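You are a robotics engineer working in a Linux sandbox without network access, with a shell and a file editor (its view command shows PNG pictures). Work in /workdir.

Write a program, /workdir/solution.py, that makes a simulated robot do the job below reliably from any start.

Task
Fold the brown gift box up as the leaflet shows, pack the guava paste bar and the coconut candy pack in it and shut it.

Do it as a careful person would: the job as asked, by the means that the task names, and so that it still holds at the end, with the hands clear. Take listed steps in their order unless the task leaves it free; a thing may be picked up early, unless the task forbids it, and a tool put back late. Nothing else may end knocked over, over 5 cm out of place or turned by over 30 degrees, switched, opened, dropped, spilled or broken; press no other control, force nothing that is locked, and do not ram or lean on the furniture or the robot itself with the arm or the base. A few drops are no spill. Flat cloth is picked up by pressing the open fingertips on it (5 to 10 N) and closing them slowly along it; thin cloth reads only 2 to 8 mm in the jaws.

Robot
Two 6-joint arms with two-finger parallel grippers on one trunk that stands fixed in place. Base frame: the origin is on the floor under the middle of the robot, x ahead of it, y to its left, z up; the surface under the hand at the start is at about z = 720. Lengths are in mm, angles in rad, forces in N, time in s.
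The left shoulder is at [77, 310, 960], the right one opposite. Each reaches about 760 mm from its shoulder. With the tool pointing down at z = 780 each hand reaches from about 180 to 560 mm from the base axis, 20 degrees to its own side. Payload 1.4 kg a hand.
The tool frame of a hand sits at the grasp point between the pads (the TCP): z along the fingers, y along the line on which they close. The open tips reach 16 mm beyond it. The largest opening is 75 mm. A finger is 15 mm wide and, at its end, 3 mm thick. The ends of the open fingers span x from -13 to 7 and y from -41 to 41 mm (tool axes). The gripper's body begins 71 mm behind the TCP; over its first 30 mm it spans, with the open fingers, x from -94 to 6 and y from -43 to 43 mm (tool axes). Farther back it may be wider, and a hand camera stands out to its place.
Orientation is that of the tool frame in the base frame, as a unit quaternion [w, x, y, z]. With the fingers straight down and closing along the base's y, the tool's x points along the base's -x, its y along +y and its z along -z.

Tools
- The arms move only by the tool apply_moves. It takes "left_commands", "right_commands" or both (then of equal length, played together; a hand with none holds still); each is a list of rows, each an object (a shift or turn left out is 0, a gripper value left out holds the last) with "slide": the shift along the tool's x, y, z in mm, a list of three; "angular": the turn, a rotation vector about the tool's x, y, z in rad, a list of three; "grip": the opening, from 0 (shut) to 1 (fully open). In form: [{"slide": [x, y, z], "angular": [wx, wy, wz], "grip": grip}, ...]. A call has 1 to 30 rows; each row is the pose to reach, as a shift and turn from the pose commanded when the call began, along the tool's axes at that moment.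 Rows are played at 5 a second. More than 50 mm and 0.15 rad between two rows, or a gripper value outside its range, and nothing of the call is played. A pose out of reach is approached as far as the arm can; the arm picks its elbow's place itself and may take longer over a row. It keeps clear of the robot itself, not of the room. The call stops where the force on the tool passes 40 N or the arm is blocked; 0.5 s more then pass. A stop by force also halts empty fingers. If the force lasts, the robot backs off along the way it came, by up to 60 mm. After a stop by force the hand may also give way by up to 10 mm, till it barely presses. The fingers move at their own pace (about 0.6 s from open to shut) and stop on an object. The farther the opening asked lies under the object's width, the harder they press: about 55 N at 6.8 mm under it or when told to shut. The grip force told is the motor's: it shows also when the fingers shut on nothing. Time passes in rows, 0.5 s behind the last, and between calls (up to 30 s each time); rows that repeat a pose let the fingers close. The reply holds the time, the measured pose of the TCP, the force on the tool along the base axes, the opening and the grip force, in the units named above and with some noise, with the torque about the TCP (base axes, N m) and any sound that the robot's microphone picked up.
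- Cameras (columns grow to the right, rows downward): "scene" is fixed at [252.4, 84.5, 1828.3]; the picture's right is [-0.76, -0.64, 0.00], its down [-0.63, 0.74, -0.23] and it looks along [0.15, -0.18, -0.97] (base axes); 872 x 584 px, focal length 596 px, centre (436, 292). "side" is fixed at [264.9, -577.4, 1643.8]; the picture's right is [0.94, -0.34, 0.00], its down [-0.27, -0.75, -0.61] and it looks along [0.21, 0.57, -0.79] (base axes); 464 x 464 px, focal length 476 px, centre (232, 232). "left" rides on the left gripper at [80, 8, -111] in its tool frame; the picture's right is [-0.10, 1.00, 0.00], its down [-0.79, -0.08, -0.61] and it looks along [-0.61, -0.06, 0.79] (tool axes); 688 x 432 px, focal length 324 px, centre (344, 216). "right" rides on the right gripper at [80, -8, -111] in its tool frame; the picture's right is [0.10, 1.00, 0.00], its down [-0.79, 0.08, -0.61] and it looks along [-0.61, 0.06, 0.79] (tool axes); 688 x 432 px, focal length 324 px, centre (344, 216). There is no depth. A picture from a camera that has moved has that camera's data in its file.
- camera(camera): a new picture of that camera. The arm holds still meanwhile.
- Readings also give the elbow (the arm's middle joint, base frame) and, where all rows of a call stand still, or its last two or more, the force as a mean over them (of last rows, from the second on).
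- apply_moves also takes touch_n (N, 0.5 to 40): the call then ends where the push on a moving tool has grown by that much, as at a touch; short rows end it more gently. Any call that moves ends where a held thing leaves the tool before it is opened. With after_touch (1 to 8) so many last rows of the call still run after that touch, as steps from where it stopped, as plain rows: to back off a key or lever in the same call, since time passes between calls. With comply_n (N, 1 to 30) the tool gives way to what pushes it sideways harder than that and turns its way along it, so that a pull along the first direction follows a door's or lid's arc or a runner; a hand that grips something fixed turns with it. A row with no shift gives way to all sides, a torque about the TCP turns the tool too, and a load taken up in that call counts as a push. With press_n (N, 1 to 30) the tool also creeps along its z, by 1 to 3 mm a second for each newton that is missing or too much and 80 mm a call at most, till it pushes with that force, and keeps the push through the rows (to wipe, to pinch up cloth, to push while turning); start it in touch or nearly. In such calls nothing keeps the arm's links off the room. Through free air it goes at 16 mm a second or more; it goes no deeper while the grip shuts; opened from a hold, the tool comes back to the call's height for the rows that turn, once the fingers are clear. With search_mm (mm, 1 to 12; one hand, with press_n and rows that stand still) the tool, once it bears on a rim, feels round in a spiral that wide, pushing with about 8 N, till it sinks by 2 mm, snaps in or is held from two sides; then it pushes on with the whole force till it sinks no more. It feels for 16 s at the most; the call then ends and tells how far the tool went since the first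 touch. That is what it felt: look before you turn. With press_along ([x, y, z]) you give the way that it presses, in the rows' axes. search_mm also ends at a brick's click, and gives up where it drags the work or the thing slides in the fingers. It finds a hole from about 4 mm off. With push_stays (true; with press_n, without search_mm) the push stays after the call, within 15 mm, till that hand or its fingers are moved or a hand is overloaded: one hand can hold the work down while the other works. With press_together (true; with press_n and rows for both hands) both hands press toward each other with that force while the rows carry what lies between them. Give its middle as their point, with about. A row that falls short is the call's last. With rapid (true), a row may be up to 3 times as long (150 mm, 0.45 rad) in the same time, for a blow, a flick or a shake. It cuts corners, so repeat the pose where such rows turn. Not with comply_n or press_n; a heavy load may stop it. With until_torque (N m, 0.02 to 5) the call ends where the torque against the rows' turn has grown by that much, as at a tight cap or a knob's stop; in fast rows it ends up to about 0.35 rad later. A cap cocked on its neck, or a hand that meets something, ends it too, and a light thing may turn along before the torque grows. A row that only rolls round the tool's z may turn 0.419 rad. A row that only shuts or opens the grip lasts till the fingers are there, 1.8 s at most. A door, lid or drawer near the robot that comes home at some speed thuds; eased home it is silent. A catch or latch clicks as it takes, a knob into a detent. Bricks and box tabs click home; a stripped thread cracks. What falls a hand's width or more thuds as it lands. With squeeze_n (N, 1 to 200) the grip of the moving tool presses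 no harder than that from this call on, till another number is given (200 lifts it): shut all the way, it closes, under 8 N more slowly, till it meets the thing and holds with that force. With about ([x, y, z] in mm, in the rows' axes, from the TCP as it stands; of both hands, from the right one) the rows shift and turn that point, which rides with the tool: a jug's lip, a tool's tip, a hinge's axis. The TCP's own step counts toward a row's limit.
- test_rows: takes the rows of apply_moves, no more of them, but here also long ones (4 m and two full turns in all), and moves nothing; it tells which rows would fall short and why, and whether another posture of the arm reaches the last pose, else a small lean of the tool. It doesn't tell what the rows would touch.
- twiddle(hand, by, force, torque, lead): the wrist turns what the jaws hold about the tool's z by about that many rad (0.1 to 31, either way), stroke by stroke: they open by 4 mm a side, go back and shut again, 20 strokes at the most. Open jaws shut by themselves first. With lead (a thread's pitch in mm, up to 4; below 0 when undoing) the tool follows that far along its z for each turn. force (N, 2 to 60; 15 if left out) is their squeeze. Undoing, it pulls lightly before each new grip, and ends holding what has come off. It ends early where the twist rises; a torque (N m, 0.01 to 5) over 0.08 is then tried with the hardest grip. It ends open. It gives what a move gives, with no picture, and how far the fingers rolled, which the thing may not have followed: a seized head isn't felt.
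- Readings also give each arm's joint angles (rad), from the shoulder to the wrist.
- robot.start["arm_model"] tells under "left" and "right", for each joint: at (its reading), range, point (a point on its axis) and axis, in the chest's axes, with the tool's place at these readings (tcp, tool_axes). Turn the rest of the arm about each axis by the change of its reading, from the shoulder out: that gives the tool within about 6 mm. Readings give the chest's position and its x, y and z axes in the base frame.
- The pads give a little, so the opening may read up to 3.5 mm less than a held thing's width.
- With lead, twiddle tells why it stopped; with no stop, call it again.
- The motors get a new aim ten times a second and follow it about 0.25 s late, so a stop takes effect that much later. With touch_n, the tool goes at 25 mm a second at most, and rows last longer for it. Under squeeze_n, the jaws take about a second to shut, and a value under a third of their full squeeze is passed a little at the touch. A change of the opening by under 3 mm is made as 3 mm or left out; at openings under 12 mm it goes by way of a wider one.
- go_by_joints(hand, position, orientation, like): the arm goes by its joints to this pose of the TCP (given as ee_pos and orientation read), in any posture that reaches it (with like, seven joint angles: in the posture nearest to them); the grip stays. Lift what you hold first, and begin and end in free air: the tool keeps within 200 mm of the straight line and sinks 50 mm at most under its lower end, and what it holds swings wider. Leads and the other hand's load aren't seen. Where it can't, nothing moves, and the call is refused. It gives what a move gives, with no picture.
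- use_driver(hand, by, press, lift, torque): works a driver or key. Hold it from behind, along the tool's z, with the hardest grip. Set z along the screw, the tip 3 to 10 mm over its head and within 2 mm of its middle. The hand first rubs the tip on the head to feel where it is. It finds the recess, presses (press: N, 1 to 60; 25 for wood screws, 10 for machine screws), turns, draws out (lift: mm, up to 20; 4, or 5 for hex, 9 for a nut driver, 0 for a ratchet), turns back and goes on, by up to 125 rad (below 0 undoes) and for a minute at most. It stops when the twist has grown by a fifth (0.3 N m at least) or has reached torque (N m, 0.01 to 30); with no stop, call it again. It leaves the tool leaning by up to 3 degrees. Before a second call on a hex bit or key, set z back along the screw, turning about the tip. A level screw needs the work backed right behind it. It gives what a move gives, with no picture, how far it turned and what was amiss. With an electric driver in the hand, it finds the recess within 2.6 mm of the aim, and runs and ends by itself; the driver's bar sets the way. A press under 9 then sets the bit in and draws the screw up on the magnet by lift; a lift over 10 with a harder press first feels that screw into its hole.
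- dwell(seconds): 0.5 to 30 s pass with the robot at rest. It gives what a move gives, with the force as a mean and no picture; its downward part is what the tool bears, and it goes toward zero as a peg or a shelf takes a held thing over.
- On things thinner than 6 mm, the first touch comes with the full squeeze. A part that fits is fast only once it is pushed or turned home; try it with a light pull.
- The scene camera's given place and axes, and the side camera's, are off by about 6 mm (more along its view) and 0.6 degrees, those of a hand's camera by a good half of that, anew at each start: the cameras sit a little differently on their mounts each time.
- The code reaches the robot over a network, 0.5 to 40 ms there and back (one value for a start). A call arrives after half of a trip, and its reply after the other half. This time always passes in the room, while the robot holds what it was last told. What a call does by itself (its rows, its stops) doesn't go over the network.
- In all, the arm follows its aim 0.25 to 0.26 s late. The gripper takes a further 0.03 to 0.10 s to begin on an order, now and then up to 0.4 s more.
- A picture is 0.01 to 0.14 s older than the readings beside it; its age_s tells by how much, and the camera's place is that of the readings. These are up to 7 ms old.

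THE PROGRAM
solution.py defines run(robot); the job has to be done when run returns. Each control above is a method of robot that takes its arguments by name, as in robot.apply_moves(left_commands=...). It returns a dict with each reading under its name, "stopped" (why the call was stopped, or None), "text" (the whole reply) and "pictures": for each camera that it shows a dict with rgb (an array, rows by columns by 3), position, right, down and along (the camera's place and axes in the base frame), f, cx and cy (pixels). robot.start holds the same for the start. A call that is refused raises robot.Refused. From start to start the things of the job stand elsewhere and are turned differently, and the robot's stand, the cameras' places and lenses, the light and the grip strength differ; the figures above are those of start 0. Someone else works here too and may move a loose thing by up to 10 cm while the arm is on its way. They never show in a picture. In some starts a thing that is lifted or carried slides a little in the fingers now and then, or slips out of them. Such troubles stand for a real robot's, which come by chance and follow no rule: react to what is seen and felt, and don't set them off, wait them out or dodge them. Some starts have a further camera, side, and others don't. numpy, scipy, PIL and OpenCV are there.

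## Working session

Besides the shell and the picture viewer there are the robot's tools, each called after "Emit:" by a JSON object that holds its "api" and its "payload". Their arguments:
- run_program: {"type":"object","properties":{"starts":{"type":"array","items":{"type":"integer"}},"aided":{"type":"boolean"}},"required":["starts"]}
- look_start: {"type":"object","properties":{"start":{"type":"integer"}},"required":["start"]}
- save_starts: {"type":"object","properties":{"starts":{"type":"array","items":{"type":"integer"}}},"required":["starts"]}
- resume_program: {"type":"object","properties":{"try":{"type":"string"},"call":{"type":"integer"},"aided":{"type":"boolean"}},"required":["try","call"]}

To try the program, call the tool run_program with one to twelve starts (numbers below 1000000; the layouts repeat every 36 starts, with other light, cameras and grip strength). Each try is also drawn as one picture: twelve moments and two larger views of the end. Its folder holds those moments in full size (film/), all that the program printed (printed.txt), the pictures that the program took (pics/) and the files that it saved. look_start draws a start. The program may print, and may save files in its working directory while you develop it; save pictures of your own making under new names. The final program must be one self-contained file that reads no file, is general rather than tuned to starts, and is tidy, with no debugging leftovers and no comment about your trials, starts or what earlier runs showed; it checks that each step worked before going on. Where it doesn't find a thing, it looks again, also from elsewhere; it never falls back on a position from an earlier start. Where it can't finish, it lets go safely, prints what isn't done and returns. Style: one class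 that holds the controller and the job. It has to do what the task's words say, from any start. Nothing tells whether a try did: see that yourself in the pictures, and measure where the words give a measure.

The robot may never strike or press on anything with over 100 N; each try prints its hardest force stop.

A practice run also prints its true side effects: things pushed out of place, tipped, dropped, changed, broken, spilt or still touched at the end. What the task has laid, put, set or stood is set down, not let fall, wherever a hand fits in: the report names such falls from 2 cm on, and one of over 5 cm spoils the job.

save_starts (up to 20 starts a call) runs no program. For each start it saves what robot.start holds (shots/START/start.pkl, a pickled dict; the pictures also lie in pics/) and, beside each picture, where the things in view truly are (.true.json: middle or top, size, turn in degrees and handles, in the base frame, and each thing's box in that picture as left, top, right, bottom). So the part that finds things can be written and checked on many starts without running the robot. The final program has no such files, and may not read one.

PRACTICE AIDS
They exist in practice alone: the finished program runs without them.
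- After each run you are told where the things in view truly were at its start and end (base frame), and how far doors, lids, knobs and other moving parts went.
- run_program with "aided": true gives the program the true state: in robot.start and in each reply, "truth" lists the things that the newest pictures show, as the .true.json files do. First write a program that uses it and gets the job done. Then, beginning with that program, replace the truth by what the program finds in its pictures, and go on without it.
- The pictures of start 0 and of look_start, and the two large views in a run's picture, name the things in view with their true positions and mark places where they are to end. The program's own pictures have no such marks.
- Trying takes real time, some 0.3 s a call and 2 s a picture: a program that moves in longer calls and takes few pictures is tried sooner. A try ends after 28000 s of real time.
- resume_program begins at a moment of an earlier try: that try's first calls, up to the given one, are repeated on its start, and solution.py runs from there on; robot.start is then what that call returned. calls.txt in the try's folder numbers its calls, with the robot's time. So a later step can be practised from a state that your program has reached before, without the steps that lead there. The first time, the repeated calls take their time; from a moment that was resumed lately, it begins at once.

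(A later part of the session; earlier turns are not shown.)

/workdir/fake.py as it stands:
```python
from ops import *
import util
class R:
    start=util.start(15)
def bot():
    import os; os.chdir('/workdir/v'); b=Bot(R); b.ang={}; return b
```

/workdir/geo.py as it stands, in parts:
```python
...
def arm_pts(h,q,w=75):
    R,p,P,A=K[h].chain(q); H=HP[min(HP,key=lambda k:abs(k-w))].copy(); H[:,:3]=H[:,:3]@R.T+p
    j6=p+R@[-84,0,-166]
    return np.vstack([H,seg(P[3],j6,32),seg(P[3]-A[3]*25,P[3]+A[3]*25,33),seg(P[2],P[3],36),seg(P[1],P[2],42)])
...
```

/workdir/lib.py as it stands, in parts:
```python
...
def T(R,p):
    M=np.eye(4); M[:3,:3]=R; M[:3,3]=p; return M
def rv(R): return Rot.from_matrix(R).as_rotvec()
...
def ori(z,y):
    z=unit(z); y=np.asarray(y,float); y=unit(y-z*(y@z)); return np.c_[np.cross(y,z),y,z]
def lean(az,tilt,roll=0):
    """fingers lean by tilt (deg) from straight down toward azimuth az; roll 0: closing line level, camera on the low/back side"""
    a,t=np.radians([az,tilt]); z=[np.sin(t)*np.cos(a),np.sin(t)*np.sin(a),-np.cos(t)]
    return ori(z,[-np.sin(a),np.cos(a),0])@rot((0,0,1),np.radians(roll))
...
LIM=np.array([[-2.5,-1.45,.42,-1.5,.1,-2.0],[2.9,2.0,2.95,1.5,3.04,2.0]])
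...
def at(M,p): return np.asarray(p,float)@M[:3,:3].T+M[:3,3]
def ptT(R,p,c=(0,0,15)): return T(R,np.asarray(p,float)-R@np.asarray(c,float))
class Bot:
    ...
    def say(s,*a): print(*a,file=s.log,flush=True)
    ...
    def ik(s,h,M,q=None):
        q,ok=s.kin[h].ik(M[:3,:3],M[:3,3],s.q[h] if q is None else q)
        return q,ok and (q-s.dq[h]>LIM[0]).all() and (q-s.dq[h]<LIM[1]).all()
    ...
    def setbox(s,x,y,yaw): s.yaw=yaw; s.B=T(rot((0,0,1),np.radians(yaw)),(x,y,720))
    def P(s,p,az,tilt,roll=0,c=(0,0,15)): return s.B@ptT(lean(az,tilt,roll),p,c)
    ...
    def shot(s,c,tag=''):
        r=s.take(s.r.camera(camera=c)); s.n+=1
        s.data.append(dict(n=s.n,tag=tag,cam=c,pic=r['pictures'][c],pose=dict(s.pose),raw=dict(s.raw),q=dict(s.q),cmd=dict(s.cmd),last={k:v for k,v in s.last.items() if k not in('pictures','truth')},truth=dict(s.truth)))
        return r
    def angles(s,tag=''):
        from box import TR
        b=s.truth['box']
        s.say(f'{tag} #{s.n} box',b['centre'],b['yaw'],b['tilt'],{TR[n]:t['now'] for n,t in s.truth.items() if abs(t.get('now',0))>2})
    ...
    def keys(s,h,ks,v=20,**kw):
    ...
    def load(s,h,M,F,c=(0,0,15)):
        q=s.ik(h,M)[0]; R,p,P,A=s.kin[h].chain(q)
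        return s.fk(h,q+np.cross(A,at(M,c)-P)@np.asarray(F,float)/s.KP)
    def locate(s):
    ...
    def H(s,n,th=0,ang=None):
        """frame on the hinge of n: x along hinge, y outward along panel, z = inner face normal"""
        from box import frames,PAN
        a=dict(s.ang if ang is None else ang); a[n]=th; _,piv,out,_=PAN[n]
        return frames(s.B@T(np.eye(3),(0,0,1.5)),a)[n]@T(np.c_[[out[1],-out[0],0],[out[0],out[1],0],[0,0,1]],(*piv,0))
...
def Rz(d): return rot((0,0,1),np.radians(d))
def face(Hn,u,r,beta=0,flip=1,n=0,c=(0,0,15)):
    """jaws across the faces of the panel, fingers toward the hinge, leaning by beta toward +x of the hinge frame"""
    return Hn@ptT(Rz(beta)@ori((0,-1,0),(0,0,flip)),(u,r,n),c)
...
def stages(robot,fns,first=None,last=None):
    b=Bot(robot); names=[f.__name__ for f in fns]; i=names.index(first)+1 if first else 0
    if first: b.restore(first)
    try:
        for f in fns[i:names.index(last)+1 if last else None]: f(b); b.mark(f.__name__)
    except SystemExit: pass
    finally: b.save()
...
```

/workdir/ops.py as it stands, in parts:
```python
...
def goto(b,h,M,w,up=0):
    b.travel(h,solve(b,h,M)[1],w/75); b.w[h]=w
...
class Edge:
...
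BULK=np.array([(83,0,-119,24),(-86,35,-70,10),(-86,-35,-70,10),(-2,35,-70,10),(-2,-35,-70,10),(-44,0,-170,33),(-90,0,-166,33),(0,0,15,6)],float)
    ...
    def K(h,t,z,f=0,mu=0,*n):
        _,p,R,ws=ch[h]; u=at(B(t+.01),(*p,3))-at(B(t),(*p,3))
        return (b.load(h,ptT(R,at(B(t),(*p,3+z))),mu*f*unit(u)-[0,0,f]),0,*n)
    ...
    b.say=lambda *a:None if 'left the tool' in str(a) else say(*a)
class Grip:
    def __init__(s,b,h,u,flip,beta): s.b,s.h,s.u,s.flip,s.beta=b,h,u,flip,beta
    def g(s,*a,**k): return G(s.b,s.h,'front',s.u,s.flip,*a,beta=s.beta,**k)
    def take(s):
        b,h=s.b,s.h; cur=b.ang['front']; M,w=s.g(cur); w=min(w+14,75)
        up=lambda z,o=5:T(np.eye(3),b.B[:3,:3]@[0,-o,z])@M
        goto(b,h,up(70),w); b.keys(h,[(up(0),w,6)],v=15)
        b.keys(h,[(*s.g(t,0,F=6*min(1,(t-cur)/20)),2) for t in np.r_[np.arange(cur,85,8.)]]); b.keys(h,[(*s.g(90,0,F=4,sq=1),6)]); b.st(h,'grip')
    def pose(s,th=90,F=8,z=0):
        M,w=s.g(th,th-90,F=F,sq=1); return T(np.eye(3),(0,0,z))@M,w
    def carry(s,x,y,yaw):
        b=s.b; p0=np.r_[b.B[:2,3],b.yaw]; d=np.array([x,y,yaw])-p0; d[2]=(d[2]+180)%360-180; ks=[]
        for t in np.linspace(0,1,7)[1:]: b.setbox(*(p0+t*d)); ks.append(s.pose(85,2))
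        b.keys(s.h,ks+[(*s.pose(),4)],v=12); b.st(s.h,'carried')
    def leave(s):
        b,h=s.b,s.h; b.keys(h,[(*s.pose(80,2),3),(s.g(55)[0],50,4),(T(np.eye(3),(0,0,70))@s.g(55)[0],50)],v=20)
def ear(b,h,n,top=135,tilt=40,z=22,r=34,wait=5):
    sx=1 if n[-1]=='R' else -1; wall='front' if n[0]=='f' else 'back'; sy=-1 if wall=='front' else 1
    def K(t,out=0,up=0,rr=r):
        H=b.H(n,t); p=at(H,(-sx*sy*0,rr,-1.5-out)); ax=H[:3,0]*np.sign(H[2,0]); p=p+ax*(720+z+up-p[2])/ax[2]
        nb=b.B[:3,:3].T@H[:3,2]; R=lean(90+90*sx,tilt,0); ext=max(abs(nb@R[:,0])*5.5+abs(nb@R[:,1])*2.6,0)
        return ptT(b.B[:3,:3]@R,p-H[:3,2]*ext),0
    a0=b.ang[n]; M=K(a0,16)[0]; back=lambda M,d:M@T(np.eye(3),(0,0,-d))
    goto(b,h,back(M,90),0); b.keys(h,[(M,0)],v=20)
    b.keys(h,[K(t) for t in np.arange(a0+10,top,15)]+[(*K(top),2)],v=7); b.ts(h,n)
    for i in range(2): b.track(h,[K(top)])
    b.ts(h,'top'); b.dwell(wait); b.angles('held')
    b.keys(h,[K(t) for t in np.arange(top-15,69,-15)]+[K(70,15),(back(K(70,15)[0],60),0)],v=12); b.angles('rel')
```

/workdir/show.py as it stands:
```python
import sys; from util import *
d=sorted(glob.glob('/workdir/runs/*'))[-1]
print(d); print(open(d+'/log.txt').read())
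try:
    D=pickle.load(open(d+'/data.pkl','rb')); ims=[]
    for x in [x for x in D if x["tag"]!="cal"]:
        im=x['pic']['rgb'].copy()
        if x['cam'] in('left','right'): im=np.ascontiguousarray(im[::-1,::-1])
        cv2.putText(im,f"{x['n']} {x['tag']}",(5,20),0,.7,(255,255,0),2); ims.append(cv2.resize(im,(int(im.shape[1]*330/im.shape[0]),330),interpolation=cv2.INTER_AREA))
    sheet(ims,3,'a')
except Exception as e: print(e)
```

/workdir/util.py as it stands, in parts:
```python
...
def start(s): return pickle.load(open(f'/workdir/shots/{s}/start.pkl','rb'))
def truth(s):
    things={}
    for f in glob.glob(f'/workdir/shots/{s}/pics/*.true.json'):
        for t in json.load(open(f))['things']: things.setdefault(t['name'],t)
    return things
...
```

Emit:
{"api": "resume_program", "payload": {"try": "032_start15", "call": 62, "aided": true}}

```text
start 15: the program ran to its end; ended at 231 s after 36 calls; force stops 1, the hardest at 40 N; side effects: sweets box front is still touched; picture: runs/034_start15/film.png
truly, at the start (base frame, mm): brown gift box middle [361.0, -76.0, 721.0], turned -96.0 degrees; guava paste bar middle [310.0, 324.0, 730.0], turned -55.0 degrees; brown gift box inside top [365.0, -77.0, 723.0], turned -96.0 degrees; coconut candy pack middle [317.0, -425.0, 729.0], turned -29.0 degrees; brown gift box left wall top middle [378.0, 78.0, 721.0], turned to -0.0 degrees (shut 90.0, open 0.0); brown gift box left front ear middle [292.0, 40.0, 721.0], turned to -0.0 degrees (shut 90.0, open 0.0); brown gift box left inner wall middle [382.0, 111.0, 721.0], turned to -0.0 degrees (shut 90.0, open 0.0); brown gift box left outer wall middle [374.0, 43.0, 721.0], turned to -0.0 degrees (shut 90.0, open 0.0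); brown gift box right outer wall middle [347.0, -195.0, 721.0], turned to -0.0 degrees (shut 90.0, open 0.0); brown gift box right wall top middle [343.0, -230.0, 721.0], turned to -0.0 degrees (shut 90.0, open 0.0); brown gift box right inner wall middle [340.0, -264.0, 721.0], turned to -0.0 degrees (shut 90.0, open 0.0); brown gift box left back ear middle [454.0, 22.0, 721.0], turned to 0.0 degrees (shut 90.0, open 0.0); brown gift box right front ear middle [268.0, -174.0, 721.0], turned to -0.0 degrees (shut 90.0, open 0.0); brown gift box right back ear middle [430.0, -192.0, 721.0], turned to 0.0 degrees (shut 90.0, open 0.0); brown gift box front wall middle [279.0, -67.0, 721.0], turned to 0.0 degrees (shut 90.0, open 0.0); brown gift box back wall middle [443.0, -85.0, 721.0], turned to -0.0 degrees (shut 90.0, open 0.0)
truly, at the end (base frame, mm): brown gift box middle [428.0, 19.0, 721.0], turned -85.0 degrees; guava paste bar middle [310.0, 324.0, 730.0], turned -55.0 degrees; brown gift box inside top [432.0, 19.0, 723.0], turned -85.0 degrees; coconut candy pack middle [317.0, -425.0, 729.0], turned -29.0 degrees; brown gift box front wall middle [375.0, 15.0, 753.0], turned to 86.9 degrees (shut 90.0, open 0.0); brown gift box left front ear middle [365.0, 122.0, 752.0], turned to 0.0 degrees (shut 90.0, open 0.0); brown gift box right back ear middle [489.0, -76.0, 756.0], turned to 47.5 degrees (shut 90.0, open 0.0); brown gift box right inner wall middle [444.0, -169.0, 722.0], turned to -0.0 degrees (shut 90.0, open 0.0); brown gift box right wall top middle [441.0, -135.0, 722.0], turned to 0.0 degrees (shut 90.0, open 0.0); brown gift box right outer wall middle [438.0, -100.0, 722.0], turned to 0.0 degrees (shut 90.0, open 0.0); brown gift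 box right lid wing middle [548.0, -71.0, 816.0], turned to -1.0 degrees (shut 90.0, open 0.0); brown gift box left outer wall middle [417.0, 139.0, 722.0], turned to 0.0 degrees (shut 90.0, open 0.0); brown gift box right front ear middle [405.0, -71.0, 753.0], turned to 82.2 degrees (shut 90.0, open 0.0); brown gift box left wall top middle [414.0, 173.0, 722.0], turned to 0.0 degrees (shut 90.0, open 0.0); brown gift box back wall middle [496.0, 25.0, 748.0], turned to 57.8 degrees (shut 90.0, open 0.0); brown gift box left back ear middle [486.0, 132.0, 747.0], turned to -1.3 degrees (shut 90.0, open 0.0)
truly, parts that move: brown gift box left wall top turns from 90 (shut) to 0 (open) degrees: -0 at the start, -0.1 to -0 on the way, 0 at the end; brown gift box left front ear turns from 90 (shut) to 0 (open) degrees: -0 at the start, -0 to -0 on the way, 0 at the end; brown gift box left inner wall turns from 90 (shut) to 0 (open) degrees: -0 at the start, -0 to -0 on the way, -0 at the end; brown gift box left outer wall turns from 90 (shut) to 0 (open) degrees: -0 at the start, -0 to 0.6 on the way, 0 at the end; brown gift box right outer wall turns from 90 (shut) to 0 (open) degrees: -0 at the start, -0 to 0.4 on the way, 0 at the end; brown gift box right wall top turns from 90 (shut) to 0 (open) degrees: -0 at the start, -0 to -0 on the way, 0 at the end; brown gift box right inner wall turns from 90 (shut) to 0 (open) degrees: -0 at the start, -0 to -0 on the way, -0 at the end; brown gift box left back ear turns from 90 (shut) to 0 (open) degrees: 0 at the start, -1.4 to 0 on the way, -1.3 at the end
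```

```bash
cd /workdir; python3 show.py
```

```text
/workdir/runs/034_start15
wait #63 box [386.0, 7.0, 721.0] -177.0 0 {'front': 24.8, 'back': 77.2, 'tuck': 20.8}
wait #64 box [386.0, 7.0, 721.0] -177.0 0 {'front': 24.8, 'back': 77.2, 'tuck': 20.8}
wait #65 box [386.0, 7.0, 721.0] -177.0 0 {'front': 24.8, 'back': 77.2, 'tuck': 20.8}
   .None w66.5 #66 box [386.0, 7.0, 721.0] -177.0 0 {'front': 24.8, 'back': 77.2, 'tuck': 20.8}
   .None w66.5 #67 box [386.0, 7.0, 721.0] -177.0 0 {'front': 24.8, 'back': 77.2, 'tuck': 20.8}
   .stopped in row 8 (left hand):  w24.0 #68 box [390.0, 2.0, 724.0] -177.0 3 {'front': 37.3, 'back': 73.4, 'tuck': 20.8}
   !! ['stopped in row 2 (left hand): the force on the tool passed its limit at 40 N (the readings are from after the stop); the commanded pose is now the measured one']
   .stopped in row 2 (left hand):  w15.8 #69 box [390.0, 3.0, 722.0] -177.0 0 {'front': 50.5, 'back': 72.8, 'tuck': 20.8}
   .None w3.0 #70 box [390.0, 5.0, 721.0] -176.0 0 {'front': 86.2, 'back': 72.8, 'tuck': 20.8}
grip #70 left pt [-23.1 -49.   44.7] err [-4.9  5.5 12.3] rot [ 2.3  0.8 -0.1] F [ 5.1 -4.4  7.6] w 3.0
      #70 box [390.0, 5.0, 721.0] -176.0 0 {'front': 86.2, 'back': 72.8, 'tuck': 20.8}
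   .None w3.0 #71 box [420.0, -11.0, 721.0] -133.0 0 {'front': 84.5, 'back': 68.3, 'tuck': 20.8}
carried #71 left pt [-18.5 -41.   43.8] err [ 5.3 25.  21.4] rot [ 6.  -1.4 -1.1] F [-0.3 -2.3  9.5] w 3.0
      #71 box [420.0, -11.0, 721.0] -133.0 0 {'front': 84.5, 'back': 68.3, 'tuck': 20.8}
   .None w49.5 #72 box [423.0, -14.0, 721.0] -134.0 0 {'front': 42.1, 'back': 68.7, 'tuck': 20.8}
   .None w41.5 #74 box [423.0, -14.0, 721.0] -134.0 0 {'front': 42.1, 'back': 68.7, 'tuck': 20.8}
   .None w41.5 #75 box [423.0, -14.0, 721.0] -134.0 0 {'front': 34.6, 'back': 68.6, 'tuck': 20.8}
   .stopped in row 6 (left hand):  w17.2 #76 box [424.0, -15.0, 724.0] -133.0 3 {'front': 47.0, 'back': 68.6, 'tuck': 20.8}
   .stopped in row 7 (left hand):  w6.8 #77 box [433.0, -23.0, 722.0] -133.0 1 {'front': 71.9, 'back': 68.7, 'tuck': 20.8}
   .None w7.2 #78 box [433.0, -23.0, 721.0] -133.0 0 {'front': 70.5, 'back': 68.7, 'tuck': 20.8}
   .None w7.2 #79 box [433.0, -23.0, 721.0] -133.0 0 {'front': 71.7, 'back': 68.7, 'tuck': 20.8}
grip #79 left pt [-38.7 -53.   47. ] err [-1.   5.8 13.1] rot [ 1.4 -0.3 -0. ] F [ 0.3 -6.3  5.5] w 7.2
      #79 box [433.0, -23.0, 721.0] -133.0 0 {'front': 71.7, 'back': 68.7, 'tuck': 20.8}
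   .None w8.0 #80 box [437.0, -11.0, 721.0] -93.0 0 {'front': 66.0, 'back': 67.5, 'tuck': 20.8}
carried #80 left pt [-33.8 -45.5  45.1] err [21.3 23.1 19.8] rot [ 5.6 -3.9 -1.6] F [-1.1 -4.1  9.4] w 8.0
      #80 box [437.0, -11.0, 721.0] -93.0 0 {'front': 66.0, 'back': 67.5, 'tuck': 20.8}
== mark turn call 81
fearR #84 right pt [ 75.  -24.3  21.3] off aim [10.4  6.5 -1.8] push [-2.7 -0.8 -1. ] w 0.0
      #84 box [445.0, 6.0, 721.0] -83.0 0 {'fearR': 110.5, 'front': 65.7, 'back': 67.9, 'tuck': 20.8}
top #86 right pt [ 60.  -29.9  25.3] off aim [-4.6  0.9  2.3] push [-1.5 -1.  -0.8] w 0.0
      #86 box [444.0, 6.0, 721.0] -83.0 0 {'fearR': 149.3, 'front': 65.5, 'back': 67.9, 'tuck': 20.8}
held #87 box [444.0, 6.0, 721.0] -83.0 0 {'fearR': 149.7, 'front': 65.5, 'back': 67.9, 'tuck': 20.8}
rel #88 box [444.0, 6.0, 721.0] -83.0 0 {'fearR': 87.4, 'front': 65.5, 'back': 67.9, 'tuck': 20.8}
bearR #92 right pt [87.5 61.1 42. ] off aim [ 13.1 111.6  18.9] push [-5.7 -1.  -6.6] w 0.0
      #92 box [436.0, 17.0, 721.0] -83.0 0 {'fearR': 87.3, 'bearR': 18.2, 'front': 86.0, 'back': 75.7, 'wingR': -4.6, 'tuck': 20.8}
top #94 right pt [39.3 -7.3  7.2] off aim [-25.4 -37.6 -15.8] push [-4.6 -2.7 -4.9] w 0.0
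      #94 box [430.0, 22.0, 722.0] -83.0 0 {'fearR': 87.3, 'bearR': 114.8, 'front': 87.4, 'back': 73.1, 'tuck': 20.8}
held #95 box [427.0, 19.0, 721.0] -85.0 0 {'fearR': 100.7, 'bearR': 112.1, 'front': 87.2, 'back': 67.3, 'tuck': 20.8}
rel #96 box [428.0, 19.0, 721.0] -85.0 0 {'fearR': 82.2, 'bearR': 47.5, 'front': 86.9, 'back': 57.8, 'tuck': 20.8}
== mark ears call 98
```

```bash
cd /workdir; grep -v "pt \[\|   g \|left the tool" runs/022_start15/log.txt | cut -c1-150; cp ck/front.pkl ck/front024.pkl
cat > solution.py <<'E'
import sys; sys.path.insert(0,'/workdir')
from ops import *
def front(b): pass
def test(b):
    h='left'
    def F(r,t): return face(b.H('front',t),0,r,0,1)
    def rest(): b.dwell(1); b.ang['front']=b.truth['front wall']['now']; return b.ang['front']
    th=b.ang['front']; b.keys(h,[(F(130,th),50)],v=35); b.keys(h,[(F(42,th),40)],v=12); b.shot('scene','cal'); b.say('start',rest())
    for d,wait in((0,1),(10,10),(25,10),(-3,8),(-6,8),(-10,0),(-10,8),(-20,0),(-20,8),(0,1)):
        th=b.ang['front']; K=lambda t,w,n=1,f=0:(b.load(h,F(42,t),(0,0,-f)),w,n)
        b.keys(h,[K(th,16,3),K(th,0,5)],squeeze_n=30); b.keys(h,[K(th+d,0,3,4*(d>0))],v=5); a=b.truth['front wall']['now']
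        if wait: b.dwell(wait)
        a2=b.truth['front wall']['now']
        b.keys(h,[K(th+min(d,0)/2,0,2),K(th+min(d,0)/2,40,4)],v=5)
        b.say('from',th,'to',a,a2,'for',wait,'rest',rest(),b.truth['box']['tilt'])
def run(robot): stages(robot,[front,test],'front')
E
```

```text
   !! ['right hand out of reach, approached as far as the arm can: row 14 (row 14: the arm would meet the other arm; short by 10.0 mm and 0.07 rad)']
look right 139 0.18 true-model tip [-1.6  0.5  1. ] [-0.5  0.1  0.1]
   !! ['right hand out of reach, approached as far as the arm can: row 1 (row 1: the arm would meet the other arm; short by 5.0 mm and 0.017 rad)']
   !! ['right hand out of reach, approached as far as the arm can: row 1 (row 1: the arm would meet the other arm; short by 18.0 mm and 0.035 rad)']
peak #7 box [360.0, -76.0, 722.0] -96.0 0 {}
free #9 box [371.0, -67.0, 722.0] -97.0 0 {'front': 0.6}
   !! ['right hand out of reach, approached as far as the arm can: row 7 (row 7: the arm would meet the other arm; short by 3.0 mm and 0.0 rad)']
 #10 box [371.0, -67.0, 722.0] -97.0 0 {}
   !! ['right hand out of reach, approached as far as the arm can: row 1 (row 1: the arm would meet the other arm; short by 7.0 mm and 0.0 rad)']
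 #11 box [371.0, -67.0, 722.0] -97.0 0 {}
   !! ['right hand out of reach, approached as far as the arm can: row 1 (row 1: the arm would meet the other arm; short by 9.0 mm and 0.087 rad)']
 #12 box [371.0, -67.0, 722.0] -97.0 0 {}
   !! ['right hand out of reach, approached as far as the arm can: row 1 (row 1: the arm would meet the other arm; short by 8.0 mm and 0.087 rad)']
 #14 box [371.0, -67.0, 722.0] -97.0 0 {}
   !! ['right hand out of reach, approached as far as the arm can: row 27 (row 27: the arm would meet the other arm; short by 4.0 mm and 0.052 rad)']
   !! ['right hand out of reach, approached as far as the arm can: row 2 (row 2: the arm would meet the other arm; short by 3.0 mm and 0.035 rad)']
  rel #17 box [371.0, -67.0, 722.0] -97.0 0 {}
  rel #17 box [371.0, -67.0, 722.0] -97.0 0 {}
   !! ['right hand out of reach, approached as far as the arm can: row 6 (row 6: the arm would meet the other arm; short by 4.0 mm and 0.052 rad)']
   !! ['right hand out of reach, approached as far as the arm can: row 1 (row 1: the arm would meet the other arm; short by 7.0 mm and 0.087 rad)']
 #19 box [371.0, -67.0, 722.0] -97.0 0 {}
waited #19 box [371.0, -67.0, 722.0] -97.0 0 {}
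   !! ['right hand out of reach, approached as far as the arm can: row 23 (row 23: the arm would meet the other arm; short by 6.0 mm and 0.087 rad)']
   !! ['right hand out of reach, approached as far as the arm can: row 3 (row 3: the arm would meet the other arm; short by 3.0 mm and 0.052 rad)']
  rel #21 box [371.0, -67.0, 722.0] -97.0 0 {}
  rel #21 box [371.0, -67.0, 722.0] -97.0 0 {}
   !! ['right hand out of reach, approached as far as the arm can: row 4 (row 4: the arm would meet the other arm; short by 3.0 mm and 0.035 rad)']
   IK? right [374.5 -92.9 724.6] [0.49, 1.5, 0.61, 1.69, 1.08, -1.16]
   !! ['right hand out of reach, approached as far as the arm can: row 12 (row 12: joint 4 at its end (1 is at the shoulder); short by 4.0 mm and 0.03
 #23 box [383.0, -59.0, 721.0] -98.0 0 {}
   IK? right [374.5 -88.  742. ] [0.5, 1.41, 0.71, 1.65, 1.07, -1.12]
   !! ['right hand out of reach, approached as far as the arm can: row 1 (row 1: joint 4 at its end (1 is at the shoulder); short by 13.0 mm and 0.087
  rel #26 box [380.0, -65.0, 722.0] -97.0 0 {}
  rel #26 box [380.0, -65.0, 722.0] -97.0 0 {}
   IK? right [381.8 -91.1 727.4] [0.49, 1.49, 0.6, 1.68, 1.1, -1.14]
   !! ['right hand out of reach, approached as far as the arm can: row 12 (row 12: joint 4 at its end (1 is at the shoulder); short by 6.0 mm and 0.07
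 #28 box [392.0, -57.0, 721.0] -97.0 0 {}
   IK? right [365.2 -98.5 736.8] [0.49, 1.39, 0.8, 1.62, 1.09, -1.13]
   !! ['right hand out of reach, approached as far as the arm can: row 1 (row 1: joint 4 at its end (1 is at the shoulder); short by 7.0 mm and 0.07 r
  rel #31 box [394.0, -59.0, 722.0] -96.0 0 {}
  rel #31 box [394.0, -59.0, 722.0] -96.0 0 {}
   IK? right [392.8 -84.8 732.2] [0.51, 1.48, 0.56, 1.67, 1.13, -1.11]
   !! ['right hand out of reach, approached as far as the arm can: row 11 (row 11: joint 4 at its end (1 is at the shoulder); short by 5.0 mm and 0.05
 #33 box [405.0, -51.0, 721.0] -96.0 0 {}
waited #33 box [405.0, -51.0, 721.0] -96.0 0 {}
   IK? right [376.9 -90.4 738.2] [0.51, 1.4, 0.73, 1.62, 1.12, -1.12]
   !! ['right hand out of reach, approached as far as the arm can: row 1 (row 1: joint 4 at its end (1 is at the shoulder); short by 10.0 mm and 0.087
  rel #35 box [404.0, -56.0, 722.0] -95.0 0 {}
  rel #35 box [404.0, -56.0, 722.0] -95.0 0 {}
later #35 box [404.0, -56.0, 722.0] -95.0 0 {}
```

Emit:
{"api": "resume_program", "payload": {"try": "024_start15", "call": 24, "aided": true}}

```text
start 15: the program ran to its end; ended at 62 s after 2 calls; force stops 0; side effects: none; picture: runs/035_start15/film.png
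truly, at the start (base frame, mm): brown gift box middle [361.0, -76.0, 721.0], turned -96.0 degrees; guava paste bar middle [310.0, 324.0, 730.0], turned -55.0 degrees; brown gift box inside top [365.0, -77.0, 723.0], turned -96.0 degrees; coconut candy pack middle [317.0, -425.0, 729.0], turned -29.0 degrees; brown gift box left wall top middle [378.0, 78.0, 721.0], turned to -0.0 degrees (shut 90.0, open 0.0); brown gift box left front ear middle [292.0, 40.0, 721.0], turned to -0.0 degrees (shut 90.0, open 0.0); brown gift box left inner wall middle [382.0, 111.0, 721.0], turned to -0.0 degrees (shut 90.0, open 0.0); brown gift box left outer wall middle [374.0, 43.0, 721.0], turned to -0.0 degrees (shut 90.0, open 0.0); brown gift box right outer wall middle [347.0, -195.0, 721.0], turned to -0.0 degrees (shut 90.0, open 0.0); brown gift box right wall top middle [343.0, -230.0, 721.0], turned to -0.0 degrees (shut 90.0, open 0.0); brown gift box right inner wall middle [340.0, -264.0, 721.0], turned to -0.0 degrees (shut 90.0, open 0.0); brown gift box left back ear middle [454.0, 22.0, 721.0], turned to 0.0 degrees (shut 90.0, open 0.0); brown gift box right front ear middle [268.0, -174.0, 721.0], turned to -0.0 degrees (shut 90.0, open 0.0); brown gift box right back ear middle [430.0, -192.0, 721.0], turned to 0.0 degrees (shut 90.0, open 0.0); brown gift box front wall middle [279.0, -67.0, 721.0], turned to 0.0 degrees (shut 90.0, open 0.0); brown gift box back wall middle [443.0, -85.0, 721.0], turned to -0.0 degrees (shut 90.0, open 0.0)
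truly, at the end (base frame, mm): brown gift box middle [385.0, 5.0, 722.0], turned -180.0 degrees; guava paste bar middle [310.0, 324.0, 730.0], turned -55.0 degrees; brown gift box inside top [385.0, 1.0, 723.0], turned -180.0 degrees; coconut candy pack middle [317.0, -425.0, 729.0], turned -29.0 degrees; brown gift box tuck flap middle [387.0, -237.0, 722.0], turned to 0.0 degrees (shut 90.0, open 0.0); brown gift box lid middle [386.0, -160.0, 722.0], turned to 0.2 degrees (shut 90.0, open 0.0); brown gift box right lid wing middle [286.0, -160.0, 722.0], turned to 0.1 degrees (shut 90.0, open 0.0); brown gift box left lid wing middle [486.0, -159.0, 722.0], turned to 0.4 degrees (shut 90.0, open 0.0); brown gift box front wall middle [385.0, 62.0, 752.0], turned to 79.7 degrees (shut 90.0, open 0.0); brown gift box back wall middle [386.0, -78.0, 722.0], turned to -0.0 degrees (shut 90.0, open 0.0); brown gift box left front ear middle [493.0, 63.0, 751.0], turned to -1.3 degrees (shut 90.0, open 0.0); brown gift box right front ear middle [278.0, 62.0, 751.0], turned to -1.3 degrees (shut 90.0, open 0.0); brown gift box right back ear middle [278.0, -77.0, 722.0], turned to 0.1 degrees (shut 90.0, open 0.0); brown gift box left back ear middle [493.0, -76.0, 722.0], turned to 0.6 degrees (shut 90.0, open 0.0); brown gift box left outer wall middle [505.0, 5.0, 722.0], turned to 0.6 degrees (shut 90.0, open 0.0); brown gift box right outer wall middle [265.0, 4.0, 722.0], turned to 0.0 degrees (shut 90.0, open 0.0)
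truly, parts that move: brown gift box left wall top turns from 90 (shut) to 0 (open) degrees: -0 at the start, -0 to -0 on the way, -0 at the end; brown gift box left front ear turns from 90 (shut) to 0 (open) degrees: -0 at the start, -1.3 to -0 on the way, -1.3 at the end; brown gift box left inner wall turns from 90 (shut) to 0 (open) degrees: -0 at the start, -0 to -0 on the way, -0 at the end; brown gift box left outer wall turns from 90 (shut) to 0 (open) degrees: -0 at the start, -0 to 0.6 on the way, 0.6 at the end; brown gift box right outer wall turns from 90 (shut) to 0 (open) degrees: -0 at the start, -0 to -0 on the way, 0 at the end; brown gift box right wall top turns from 90 (shut) to 0 (open) degrees: -0 at the start, -0 to -0 on the way, -0 at the end; brown gift box right inner wall turns from 90 (shut) to 0 (open) degrees: -0 at the start, -0 to -0 on the way, -0 at the end; brown gift box left back ear turns from 90 (shut) to 0 (open) degrees: 0 at the start, 0 to 0.6 on the way, 0.6 at the end
```

```bash
cd /workdir; python3 show.py
```

```text
/workdir/runs/035_start15
   IK? left [398.1 306.  907.6] [-0.14, 0.29, 1.79, 1.18, 1.09, -1.94]
   !! ['left hand out of reach, approached as far as the arm can: row 4 (row 4: joint 6 at its end (1 is at the shoulder); short by 7.0 mm and 0.052 rad)']
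```

```bash
cd /workdir; sed -i 's/b.keys(h,\[(F(130,th),50)\],v=35)/goto(b,h,F(130,th),50)/' solution.py
cat >> fake.py <<'E'
class Dry:
    """stands in for the robot: poses follow the commands, truth stays"""
    def __init__(s,ck):
        s.c=pickle.load(open(f'/workdir/ck/{ck}.pkl','rb')); s.start=util.start(15)
E
true
```

```text
(no output)
```

Emit:
{"api": "resume_program", "payload": {"try": "024_start15", "call": 24, "aided": true}}

```text
start 15: the program ran to its end; ended at 61 s after 2 calls; force stops 0; side effects: none; picture: runs/036_start15/film.png
truly, at the start (base frame, mm): brown gift box middle [361.0, -76.0, 721.0], turned -96.0 degrees; guava paste bar middle [310.0, 324.0, 730.0], turned -55.0 degrees; brown gift box inside top [365.0, -77.0, 723.0], turned -96.0 degrees; coconut candy pack middle [317.0, -425.0, 729.0], turned -29.0 degrees; brown gift box left wall top middle [378.0, 78.0, 721.0], turned to -0.0 degrees (shut 90.0, open 0.0); brown gift box left front ear middle [292.0, 40.0, 721.0], turned to -0.0 degrees (shut 90.0, open 0.0); brown gift box left inner wall middle [382.0, 111.0, 721.0], turned to -0.0 degrees (shut 90.0, open 0.0); brown gift box left outer wall middle [374.0, 43.0, 721.0], turned to -0.0 degrees (shut 90.0, open 0.0); brown gift box right outer wall middle [347.0, -195.0, 721.0], turned to -0.0 degrees (shut 90.0, open 0.0); brown gift box right wall top middle [343.0, -230.0, 721.0], turned to -0.0 degrees (shut 90.0, open 0.0); brown gift box right inner wall middle [340.0, -264.0, 721.0], turned to -0.0 degrees (shut 90.0, open 0.0); brown gift box left back ear middle [454.0, 22.0, 721.0], turned to 0.0 degrees (shut 90.0, open 0.0); brown gift box right front ear middle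 [268.0, -174.0, 721.0], turned to -0.0 degrees (shut 90.0, open 0.0); brown gift box right back ear middle [430.0, -192.0, 721.0], turned to 0.0 degrees (shut 90.0, open 0.0); brown gift box front wall middle [279.0, -67.0, 721.0], turned to 0.0 degrees (shut 90.0, open 0.0); brown gift box back wall middle [443.0, -85.0, 721.0], turned to -0.0 degrees (shut 90.0, open 0.0)
truly, at the end (base frame, mm): brown gift box middle [385.0, 5.0, 722.0], turned -180.0 degrees; guava paste bar middle [310.0, 324.0, 730.0], turned -55.0 degrees; brown gift box inside top [385.0, 1.0, 723.0], turned -180.0 degrees; coconut candy pack middle [317.0, -425.0, 729.0], turned -29.0 degrees; brown gift box tuck flap middle [387.0, -237.0, 722.0], turned to 0.0 degrees (shut 90.0, open 0.0); brown gift box lid middle [386.0, -160.0, 722.0], turned to 0.2 degrees (shut 90.0, open 0.0); brown gift box right lid wing middle [286.0, -160.0, 722.0], turned to 0.1 degrees (shut 90.0, open 0.0); brown gift box left lid wing middle [486.0, -159.0, 722.0], turned to 0.4 degrees (shut 90.0, open 0.0); brown gift box front wall middle [385.0, 62.0, 752.0], turned to 79.7 degrees (shut 90.0, open 0.0); brown gift box back wall middle [386.0, -78.0, 722.0], turned to -0.0 degrees (shut 90.0, open 0.0); brown gift box left front ear middle [493.0, 63.0, 751.0], turned to -1.3 degrees (shut 90.0, open 0.0); brown gift box right back ear middle [278.0, -77.0, 722.0], turned to 0.1 degrees (shut 90.0, open 0.0); brown gift box left back ear middle [493.0, -76.0, 722.0], turned to 0.6 degrees (shut 90.0, open 0.0); brown gift box right front ear middle [278.0, 62.0, 751.0], turned to -1.3 degrees (shut 90.0, open 0.0); brown gift box left outer wall middle [505.0, 5.0, 722.0], turned to 0.6 degrees (shut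 90.0, open 0.0); brown gift box left wall top middle [540.0, 6.0, 722.0], turned to 0.0 degrees (shut 90.0, open 0.0)
truly, parts that move: brown gift box left wall top turns from 90 (shut) to 0 (open) degrees: -0 at the start, -0 to -0 on the way, 0 at the end; brown gift box left front ear turns from 90 (shut) to 0 (open) degrees: -0 at the start, -1.3 to -0 on the way, -1.3 at the end; brown gift box left inner wall turns from 90 (shut) to 0 (open) degrees: -0 at the start, -0 to -0 on the way, -0 at the end; brown gift box left outer wall turns from 90 (shut) to 0 (open) degrees: -0 at the start, -0 to 0.6 on the way, 0.6 at the end; brown gift box right outer wall turns from 90 (shut) to 0 (open) degrees: -0 at the start, -0 to -0 on the way, 0 at the end; brown gift box right wall top turns from 90 (shut) to 0 (open) degrees: -0 at the start, -0 to -0 on the way, -0 at the end; brown gift box right inner wall turns from 90 (shut) to 0 (open) degrees: -0 at the start, -0 to -0 on the way, -0 at the end; brown gift box left back ear turns from 90 (shut) to 0 (open) degrees: 0 at the start, 0 to 0.6 on the way, 0.6 at the end
```

```bash
cd /workdir; python3 show.py
```

```text
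/workdir/runs/036_start15
   !! ['left hand out of reach, approached as far as the arm can: row 3 (row 3: joint 6 at its end (1 is at the shoulder); short by 9.0 mm and 0.07 rad)']
```

```bash
cd /workdir; cat > dry.py <<'E'
"""kinematic dry run of solution.py from its checkpoint: catches crashes, joint limits, the body limit and hand-hand gaps"""
import sys,os,re; sys.path.insert(0,'/workdir')
import ops,lib,util,geo
from ops import *
def play(s,paths,grip={},**kw):
    n=max(len(p) for p in paths.values()); s.n+=1; bad=[]
    for h,p in paths.items():
        A=s.cmd[h]; worst=(999,)
        for M in p:
            q,ok=s.ik(h,M,s.q[h]); s.q[h]=q; r=q-s.dq[h]; m=np.minimum(r-LIM[0],LIM[1]-r); P=at(M,BULK[:,:3])
            if not ok or m.min()<.04: bad.append(f'{h} joint {m.argmin()+1} {m.min():.2f}')
            if (P[:,0]-BULK[:,3]).min()<175: bad.append(f'{h} body {(P[:,0]-BULK[:,3]).min():.0f}')
            if np.linalg.norm(M[:3,3]-A[:3,3])>49 or np.linalg.norm(rv(A[:3,:3].T@M[:3,:3]))>.148: bad.append('step')
            A=M
        s.cmd[h]=s.pose[h]=p[-1]
    g=geo.gap(*[geo.arm_pts(h,s.q[h],min(s.w.get(h,75),75))[::3] for h in('left','right')])
    if g<12: bad.append(f'gap {g:.0f}')
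    if bad: print('call',s.n,[f.name+':'+str(f.lineno) for f in __import__('traceback').extract_stack()[3:-1]][-4:],bad[0],'..',bad[-1],len(bad))
    return s.last
Bot.play=play; Bot.look=lambda s,h:0; Bot.shot=lambda s,*a:0; Bot.dwell=lambda s,t:0; Bot.mark=lambda s,n:print('mark',n); Bot.save=lambda s:0
Bot.locate=lambda s:0
_r=Bot.restore
def restore(s,n): _r(s,n); s.pose=dict(s.cmd)
Bot.restore=restore
class R: start=util.start(15)
os.chdir('/workdir/v'); import runpy; runpy.run_path('/workdir/solution.py')['run'](R)
E
sed -i 's/0,r,0,1)/0,r,0,-1)/' solution.py; python3 dry.py
```

```text
mark test
```

Emit:
{"api": "resume_program", "payload": {"try": "024_start15", "call": 24, "aided": true}}

```text
start 15: the program ran to its end; ended at 205 s after 52 calls; force stops 0; side effects: none; picture: runs/037_start15/film.png
truly, at the start (base frame, mm): brown gift box middle [361.0, -76.0, 721.0], turned -96.0 degrees; guava paste bar middle [310.0, 324.0, 730.0], turned -55.0 degrees; brown gift box inside top [365.0, -77.0, 723.0], turned -96.0 degrees; coconut candy pack middle [317.0, -425.0, 729.0], turned -29.0 degrees; brown gift box left wall top middle [378.0, 78.0, 721.0], turned to -0.0 degrees (shut 90.0, open 0.0); brown gift box left front ear middle [292.0, 40.0, 721.0], turned to -0.0 degrees (shut 90.0, open 0.0); brown gift box left inner wall middle [382.0, 111.0, 721.0], turned to -0.0 degrees (shut 90.0, open 0.0); brown gift box left outer wall middle [374.0, 43.0, 721.0], turned to -0.0 degrees (shut 90.0, open 0.0); brown gift box right outer wall middle [347.0, -195.0, 721.0], turned to -0.0 degrees (shut 90.0, open 0.0); brown gift box right wall top middle [343.0, -230.0, 721.0], turned to -0.0 degrees (shut 90.0,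 open 0.0); brown gift box right inner wall middle [340.0, -264.0, 721.0], turned to -0.0 degrees (shut 90.0, open 0.0); brown gift box left back ear middle [454.0, 22.0, 721.0], turned to 0.0 degrees (shut 90.0, open 0.0); brown gift box right front ear middle [268.0, -174.0, 721.0], turned to -0.0 degrees (shut 90.0, open 0.0); brown gift box right back ear middle [430.0, -192.0, 721.0], turned to 0.0 degrees (shut 90.0, open 0.0); brown gift box front wall middle [279.0, -67.0, 721.0], turned to 0.0 degrees (shut 90.0, open 0.0); brown gift box back wall middle [443.0, -85.0, 721.0], turned to -0.0 degrees (shut 90.0, open 0.0)
truly, at the end (base frame, mm): brown gift box middle [391.0, 10.0, 722.0], turned -180.0 degrees; guava paste bar middle [310.0, 324.0, 730.0], turned -55.0 degrees; brown gift box inside top [391.0, 6.0, 723.0], turned -180.0 degrees; coconut candy pack middle [317.0, -425.0, 729.0], turned -29.0 degrees; brown gift box front wall middle [391.0, 75.0, 749.0], turned to 63.5 degrees (shut 90.0, open 0.0); brown gift box right front ear middle [283.0, 75.0, 748.0], turned to -1.3 degrees (shut 90.0, open 0.0); brown gift box left front ear middle [498.0, 76.0, 748.0], turned to -1.3 degrees (shut 90.0, open 0.0); brown gift box right outer wall middle [271.0, 9.0, 722.0], turned to 0.1 degrees (shut 90.0, open 0.0); brown gift box tuck flap middle [392.0, -232.0, 722.0], turned to 0.0 degrees (shut 90.0, open 0.0); brown gift box left outer wall middle [511.0, 10.0, 722.0], turned to 0.2 degrees (shut 90.0, open 0.0); brown gift box back wall middle [391.0, -73.0, 722.0], turned to -0.2 degrees (shut 90.0, open 0.0); brown gift box right wall top middle [236.0, 9.0, 722.0], turned to -0.0 degrees (shut 90.0, open 0.0); brown gift box left wall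 top middle [546.0, 10.0, 722.0], turned to -0.0 degrees (shut 90.0, open 0.0); brown gift box right back ear middle [284.0, -72.0, 722.0], turned to 0.3 degrees (shut 90.0, open 0.0); brown gift box right inner wall middle [202.0, 9.0, 722.0], turned to -0.0 degrees (shut 90.0, open 0.0); brown gift box left back ear middle [499.0, -71.0, 722.0], turned to 0.6 degrees (shut 90.0, open 0.0)
truly, parts that move: brown gift box left wall top turns from 90 (shut) to 0 (open) degrees: -0 at the start, -0 to -0 on the way, -0 at the end; brown gift box left front ear turns from 90 (shut) to 0 (open) degrees: -0 at the start, -1.3 to -0 on the way, -1.3 at the end; brown gift box left inner wall turns from 90 (shut) to 0 (open) degrees: -0 at the start, -0 to -0 on the way, -0 at the end; brown gift box left outer wall turns from 90 (shut) to 0 (open) degrees: -0 at the start, -0 to 0.6 on the way, 0.2 at the end; brown gift box right outer wall turns from 90 (shut) to 0 (open) degrees: -0 at the start, -0 to 0.3 on the way, 0.1 at the end; brown gift box right wall top turns from 90 (shut) to 0 (open) degrees: -0 at the start, -0 to -0 on the way, -0 at the end; brown gift box right inner wall turns from 90 (shut) to 0 (open) degrees: -0 at the start, -0 to -0 on the way, -0 at the end; brown gift box left back ear turns from 90 (shut) to 0 (open) degrees: 0 at the start, 0 to 0.6 on the way, 0.6 at the end
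```

```bash
cd /workdir; python3 show.py
```

```text
/workdir/runs/037_start15
start 79.7
from 79.7 to 78.9 79.0 for 1 rest 79.0 0
from 79.0 to 88.2 88.4 for 10 rest 79.7 0
from 79.7 to 103.6 103.6 for 10 rest 79.7 0
from 79.7 to 77.1 77.1 for 8 rest 77.1 0
from 77.1 to 71.7 71.7 for 8 rest 73.3 0
from 73.3 to 63.5 63.5 for 0 rest 66.8 0
from 66.8 to 57.7 57.7 for 8 rest 63.5 0
from 63.5 to 47.9 47.9 for 0 rest 63.5 0
from 63.5 to 47.8 47.8 for 8 rest 63.5 0
from 63.5 to 63.3 63.4 for 1 rest 63.5 0
== mark test call 76

max() iterable argument is empty
```

```bash
cd /workdir; python3 - <<'E'
s=open('ops.py').read()
i=s.index('class Grip'); s=s[:i]+'''class Grip:
    def __init__(s,b,h,u,flip,beta,r=42): s.b,s.h,s.u,s.flip,s.beta,s.r=b,h,u,flip,beta,r
    def K(s,th,w,F=0,out=0,pitch=None,z=0,rows=1):
        b=s.b; H=b.H('front',th); M=b.H('front',th if pitch is None else pitch)@T(Rz(s.beta)@ori((0,-1,0),(0,0,-s.flip)),(0,0,0))
        M=ptT(M[:3,:3],at(H,(s.u,s.r,0))+[0,0,z])@T(np.eye(3),(0,0,-out))
        return b.load(s.h,M,(0,0,-F)),w,rows
    def take(s,lim=0):
        b,h=s.b,s.h; th=b.ang['front']; p=max(th,lim); w=24+(p-th)*.8
        goto(b,h,s.K(th,w,0,60,p)[0],w); b.keys(h,[s.K(th,w,0,0,p,rows=6)],v=15)
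        b.keys(h,[s.K((th+p)/2,w/2,0,0,p,rows=2),s.K(p,0,0,0,p,rows=2),s.K(p,0,rows=4)],squeeze_n=200); b.st(h,'grip')
        b.keys(h,[s.K(t,0,6) for t in np.linspace(p,90,8)]+[s.K(90,0,6,rows=2)]); b.st(h,'up')
    def carry(s,x,y,yaw):
        b=s.b; p0=np.r_[b.B[:2,3],b.yaw]; d=np.array([x,y,yaw])-p0; d[2]=(d[2]+180)%360-180; ks=[]
        for t in np.linspace(0,1,7)[1:]: b.setbox(*(p0+t*d)); ks.append(s.K(85,0,2))
        b.keys(s.h,ks+[s.K(85,0,2,rows=3)],v=10); b.st(s.h,'carried')
    def press(s,th=90,F=20): s.b.keys(s.h,[s.K(th,0,F,rows=5)]); s.b.st(s.h,'press')
    def leave(s,th=55):
        b,h=s.b,s.h; b.keys(h,[s.K(85,0,2,rows=3),s.K(th,0,1),s.K(th,36,rows=4),s.K(th,36,0,60)],v=15)
def ear(b,h,n,top=150,tilt=40,z=22,r=34,wait=5):
    sx=1 if n[-1]=='R' else -1
    def K(t,out=0,up=0,rr=r):
        H=b.H(n,t); p=at(H,(0,rr,-1.5-out)); ax=H[:3,0]*np.sign(H[2,0]); p=p+ax*(720+z+up-p[2])/ax[2]
        nb=b.B[:3,:3].T@H[:3,2]; R=lean(90+90*sx,tilt,0); ext=max(abs(nb@R[:,0])*5.5+abs(nb@R[:,1])*2.6,0)
        return ptT(b.B[:3,:3]@R,p-H[:3,2]*ext),0
    a0=b.ang[n]; M=K(a0,16)[0]; back=lambda M,d:M@T(np.eye(3),(0,0,-d))
    goto(b,h,back(M,90),0); b.keys(h,[(M,0)],v=20); b.aim[h]=M; b.ts(h,'at')
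    for ts in((15,30,45),(60,75,90),(105,120,135),(top,),(top,)):
        b.track(h,[K(t) for t in ts[-1:]],gain=.7,v=7) if len(ts)==1 else b.keys(h,[K(t) for t in ts],v=7); b.aim[h]=K(ts[-1])[0]; b.ts(h,str(ts[-1]))
    b.dwell(wait); b.angles('held')
    b.keys(h,[K(t) for t in np.arange(top-15,69,-15)]+[K(70,15),(back(K(70,15)[0],60),0)],v=12); b.angles('rel')
'''
open('ops.py','w').write(s)
E
cat > solution.py <<'E'
import sys; sys.path.insert(0,'/workdir')
from ops import *
def back(b): pass
def turn(b):
    g=Grip(b,'left',20,1,-5); g.take(); g.carry(410,0,228); g.leave(); b.shot('scene','cal'); b.locate(); b.angles('left')
    g=Grip(b,'left',45,-1,-22); g.take(55); g.carry(410,0,270); g.press(); b.shot('scene'); b.locate()
def ears(b):
    ear(b,'right','fearR'); b.shot('scene','cal'); b.locate(); ear(b,'right','bearR'); b.shot('right'); b.shot('scene'); b.locate()
def run(robot): stages(robot,[back,turn,ears],'back')
E
python3 dry.py
```

```text
call 69 ['turn:6', 'take:118', 'goto:10', 'travel:147'] left joint 6 -0.04 .. left joint 6 -0.04 3
call 70 ['turn:6', 'take:118', 'keys:121'] left joint 6 -0.01 .. left joint 6 0.04 3
mark turn
mark ears
```

```bash
cd /workdir; sed -i 's/410,0,228/410,0,238/' solution.py; python3 dry.py
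```

```text
call 69 ['turn:6', 'take:118', 'goto:10', 'travel:147'] left body 168 .. left body 167 9
mark turn
mark ears
```

Emit:
{"api": "resume_program", "payload": {"try": "032_start15", "call": 62, "aided": true}}

```text
start 15: the program ran to its end; ended at 156 s after 9 calls; force stops 0; side effects: none; picture: runs/038_start15/film.png
truly, at the start (base frame, mm): brown gift box middle [361.0, -76.0, 721.0], turned -96.0 degrees; guava paste bar middle [310.0, 324.0, 730.0], turned -55.0 degrees; brown gift box inside top [365.0, -77.0, 723.0], turned -96.0 degrees; coconut candy pack middle [317.0, -425.0, 729.0], turned -29.0 degrees; brown gift box left wall top middle [378.0, 78.0, 721.0], turned to -0.0 degrees (shut 90.0, open 0.0); brown gift box left front ear middle [292.0, 40.0, 721.0], turned to -0.0 degrees (shut 90.0, open 0.0); brown gift box left inner wall middle [382.0, 111.0, 721.0], turned to -0.0 degrees (shut 90.0, open 0.0); brown gift box left outer wall middle [374.0, 43.0, 721.0], turned to -0.0 degrees (shut 90.0, open 0.0); brown gift box right outer wall middle [347.0, -195.0, 721.0], turned to -0.0 degrees (shut 90.0, open 0.0); brown gift box right wall top middle [343.0, -230.0, 721.0], turned to -0.0 degrees (shut 90.0, open 0.0); brown gift box right inner wall middle [340.0, -264.0, 721.0], turned to -0.0 degrees (shut 90.0, open 0.0); brown gift box left back ear middle [454.0, 22.0, 721.0], turned to 0.0 degrees (shut 90.0, open 0.0); brown gift box right front ear middle [268.0, -174.0, 721.0], turned to -0.0 degrees (shut 90.0, open 0.0); brown gift box right back ear middle [430.0, -192.0, 721.0], turned to 0.0 degrees (shut 90.0, open 0.0); brown gift box front wall middle [279.0, -67.0, 721.0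], turned to 0.0 degrees (shut 90.0, open 0.0); brown gift box back wall middle [443.0, -85.0, 721.0], turned to -0.0 degrees (shut 90.0, open 0.0)
truly, at the end (base frame, mm): brown gift box middle [419.0, -4.0, 721.0], turned -122.0 degrees; guava paste bar middle [310.0, 324.0, 730.0], turned -55.0 degrees; brown gift box inside top [423.0, -6.0, 723.0], turned -122.0 degrees; coconut candy pack middle [317.0, -425.0, 729.0], turned -29.0 degrees; brown gift box right back ear middle [415.0, -128.0, 750.0], turned to -1.4 degrees (shut 90.0, open 0.0); brown gift box right lid wing middle [442.0, -136.0, 828.0], turned to 0.1 degrees (shut 90.0, open 0.0); brown gift box front wall middle [357.0, 35.0, 743.0], turned to 44.0 degrees (shut 90.0, open 0.0); brown gift box right inner wall middle [319.0, -164.0, 722.0], turned to 0.0 degrees (shut 90.0, open 0.0); brown gift box right wall top middle [337.0, -135.0, 722.0], turned to 0.0 degrees (shut 90.0, open 0.0); brown gift box right outer wall middle [356.0, -106.0, 722.0], turned to 0.0 degrees (shut 90.0, open 0.0); brown gift box left front ear middle [414.0, 126.0, 742.0], turned to 0.0 degrees (shut 90.0, open 0.0); brown gift box right front ear middle [300.0, -56.0, 742.0], turned to 0.0 degrees (shut 90.0, open 0.0); brown gift box lid middle [495.0, -51.0, 828.0], turned to -0.4 degrees (shut 90.0, open 0.0); brown gift box back wall middle [472.0, -37.0, 751.0], turned to 70.8 degrees (shut 90.0, open 0.0); brown gift box left outer wall middle [483.0, 98.0, 722.0], turned to 0.2 degrees (shut 90.0, open 0.0); brown gift box left wall top middle [501.0, 127.0, 722.0], turned to 0.0 degrees (shut 90.0, open 0.0)
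truly, parts that move: brown gift box left wall top turns from 90 (shut) to 0 (open) degrees: -0 at the start, -0 to -0 on the way, 0 at the end; brown gift box left front ear turns from 90 (shut) to 0 (open) degrees: -0 at the start, -0 to -0 on the way, 0 at the end; brown gift box left inner wall turns from 90 (shut) to 0 (open) degrees: -0 at the start, -0 to -0 on the way, -0 at the end; brown gift box left outer wall turns from 90 (shut) to 0 (open) degrees: -0 at the start, -0 to 0.2 on the way, 0.2 at the end; brown gift box right outer wall turns from 90 (shut) to 0 (open) degrees: -0 at the start, -0 to -0 on the way, 0 at the end; brown gift box right wall top turns from 90 (shut) to 0 (open) degrees: -0 at the start, -0 to -0 on the way, 0 at the end; brown gift box right inner wall turns from 90 (shut) to 0 (open) degrees: -0 at the start, -0 to -0 on the way, 0 at the end; brown gift box left back ear turns from 90 (shut) to 0 (open) degrees: 0 at the start, -1.4 to 0 on the way, -1.4 at the end
```

```bash
cd /workdir; python3 show.py
```

```text
/workdir/runs/038_start15
grip #65 left pt [-21.4 -89.9  21.2] err [-1.4 -0.2  2.1] rot [ 0.2  0.4 -0. ] F [0.6 0.2 1. ] w 2.5
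      #65 box [386.0, 7.0, 722.0] -176.0 0 {'front': 23.9, 'back': 76.4, 'tuck': 20.8}
up #66 left pt [-21.2 -50.   45.9] err [-1.2  6.  18.6] rot [ 2.1  0.1 -0.6] F [ 1.5 -1.   7.9] w 2.5
      #66 box [386.0, 7.0, 721.0] -177.0 0 {'front': 87.9, 'back': 75.4, 'tuck': 20.8}
carried #67 left pt [-20.8 -43.4  46.4] err [ 1.2 16.9  8.5] rot [ 3.5 -0.4 -1.1] F [-0.7  2.1  0.6] w 2.5
      #67 box [424.0, -6.0, 722.0] -123.0 0 {'front': 81.3, 'back': 70.7, 'tuck': 20.8}
left #69 box [419.0, -4.0, 721.0] -122.0 0 {'front': 44.0, 'back': 70.8, 'tuck': 20.8}
   !! ["left hand out of reach, approached as far as the arm can: row 6 (row 6: the arm would meet the robot's body; short by 3.0 mm and 0.087 rad)"]
```

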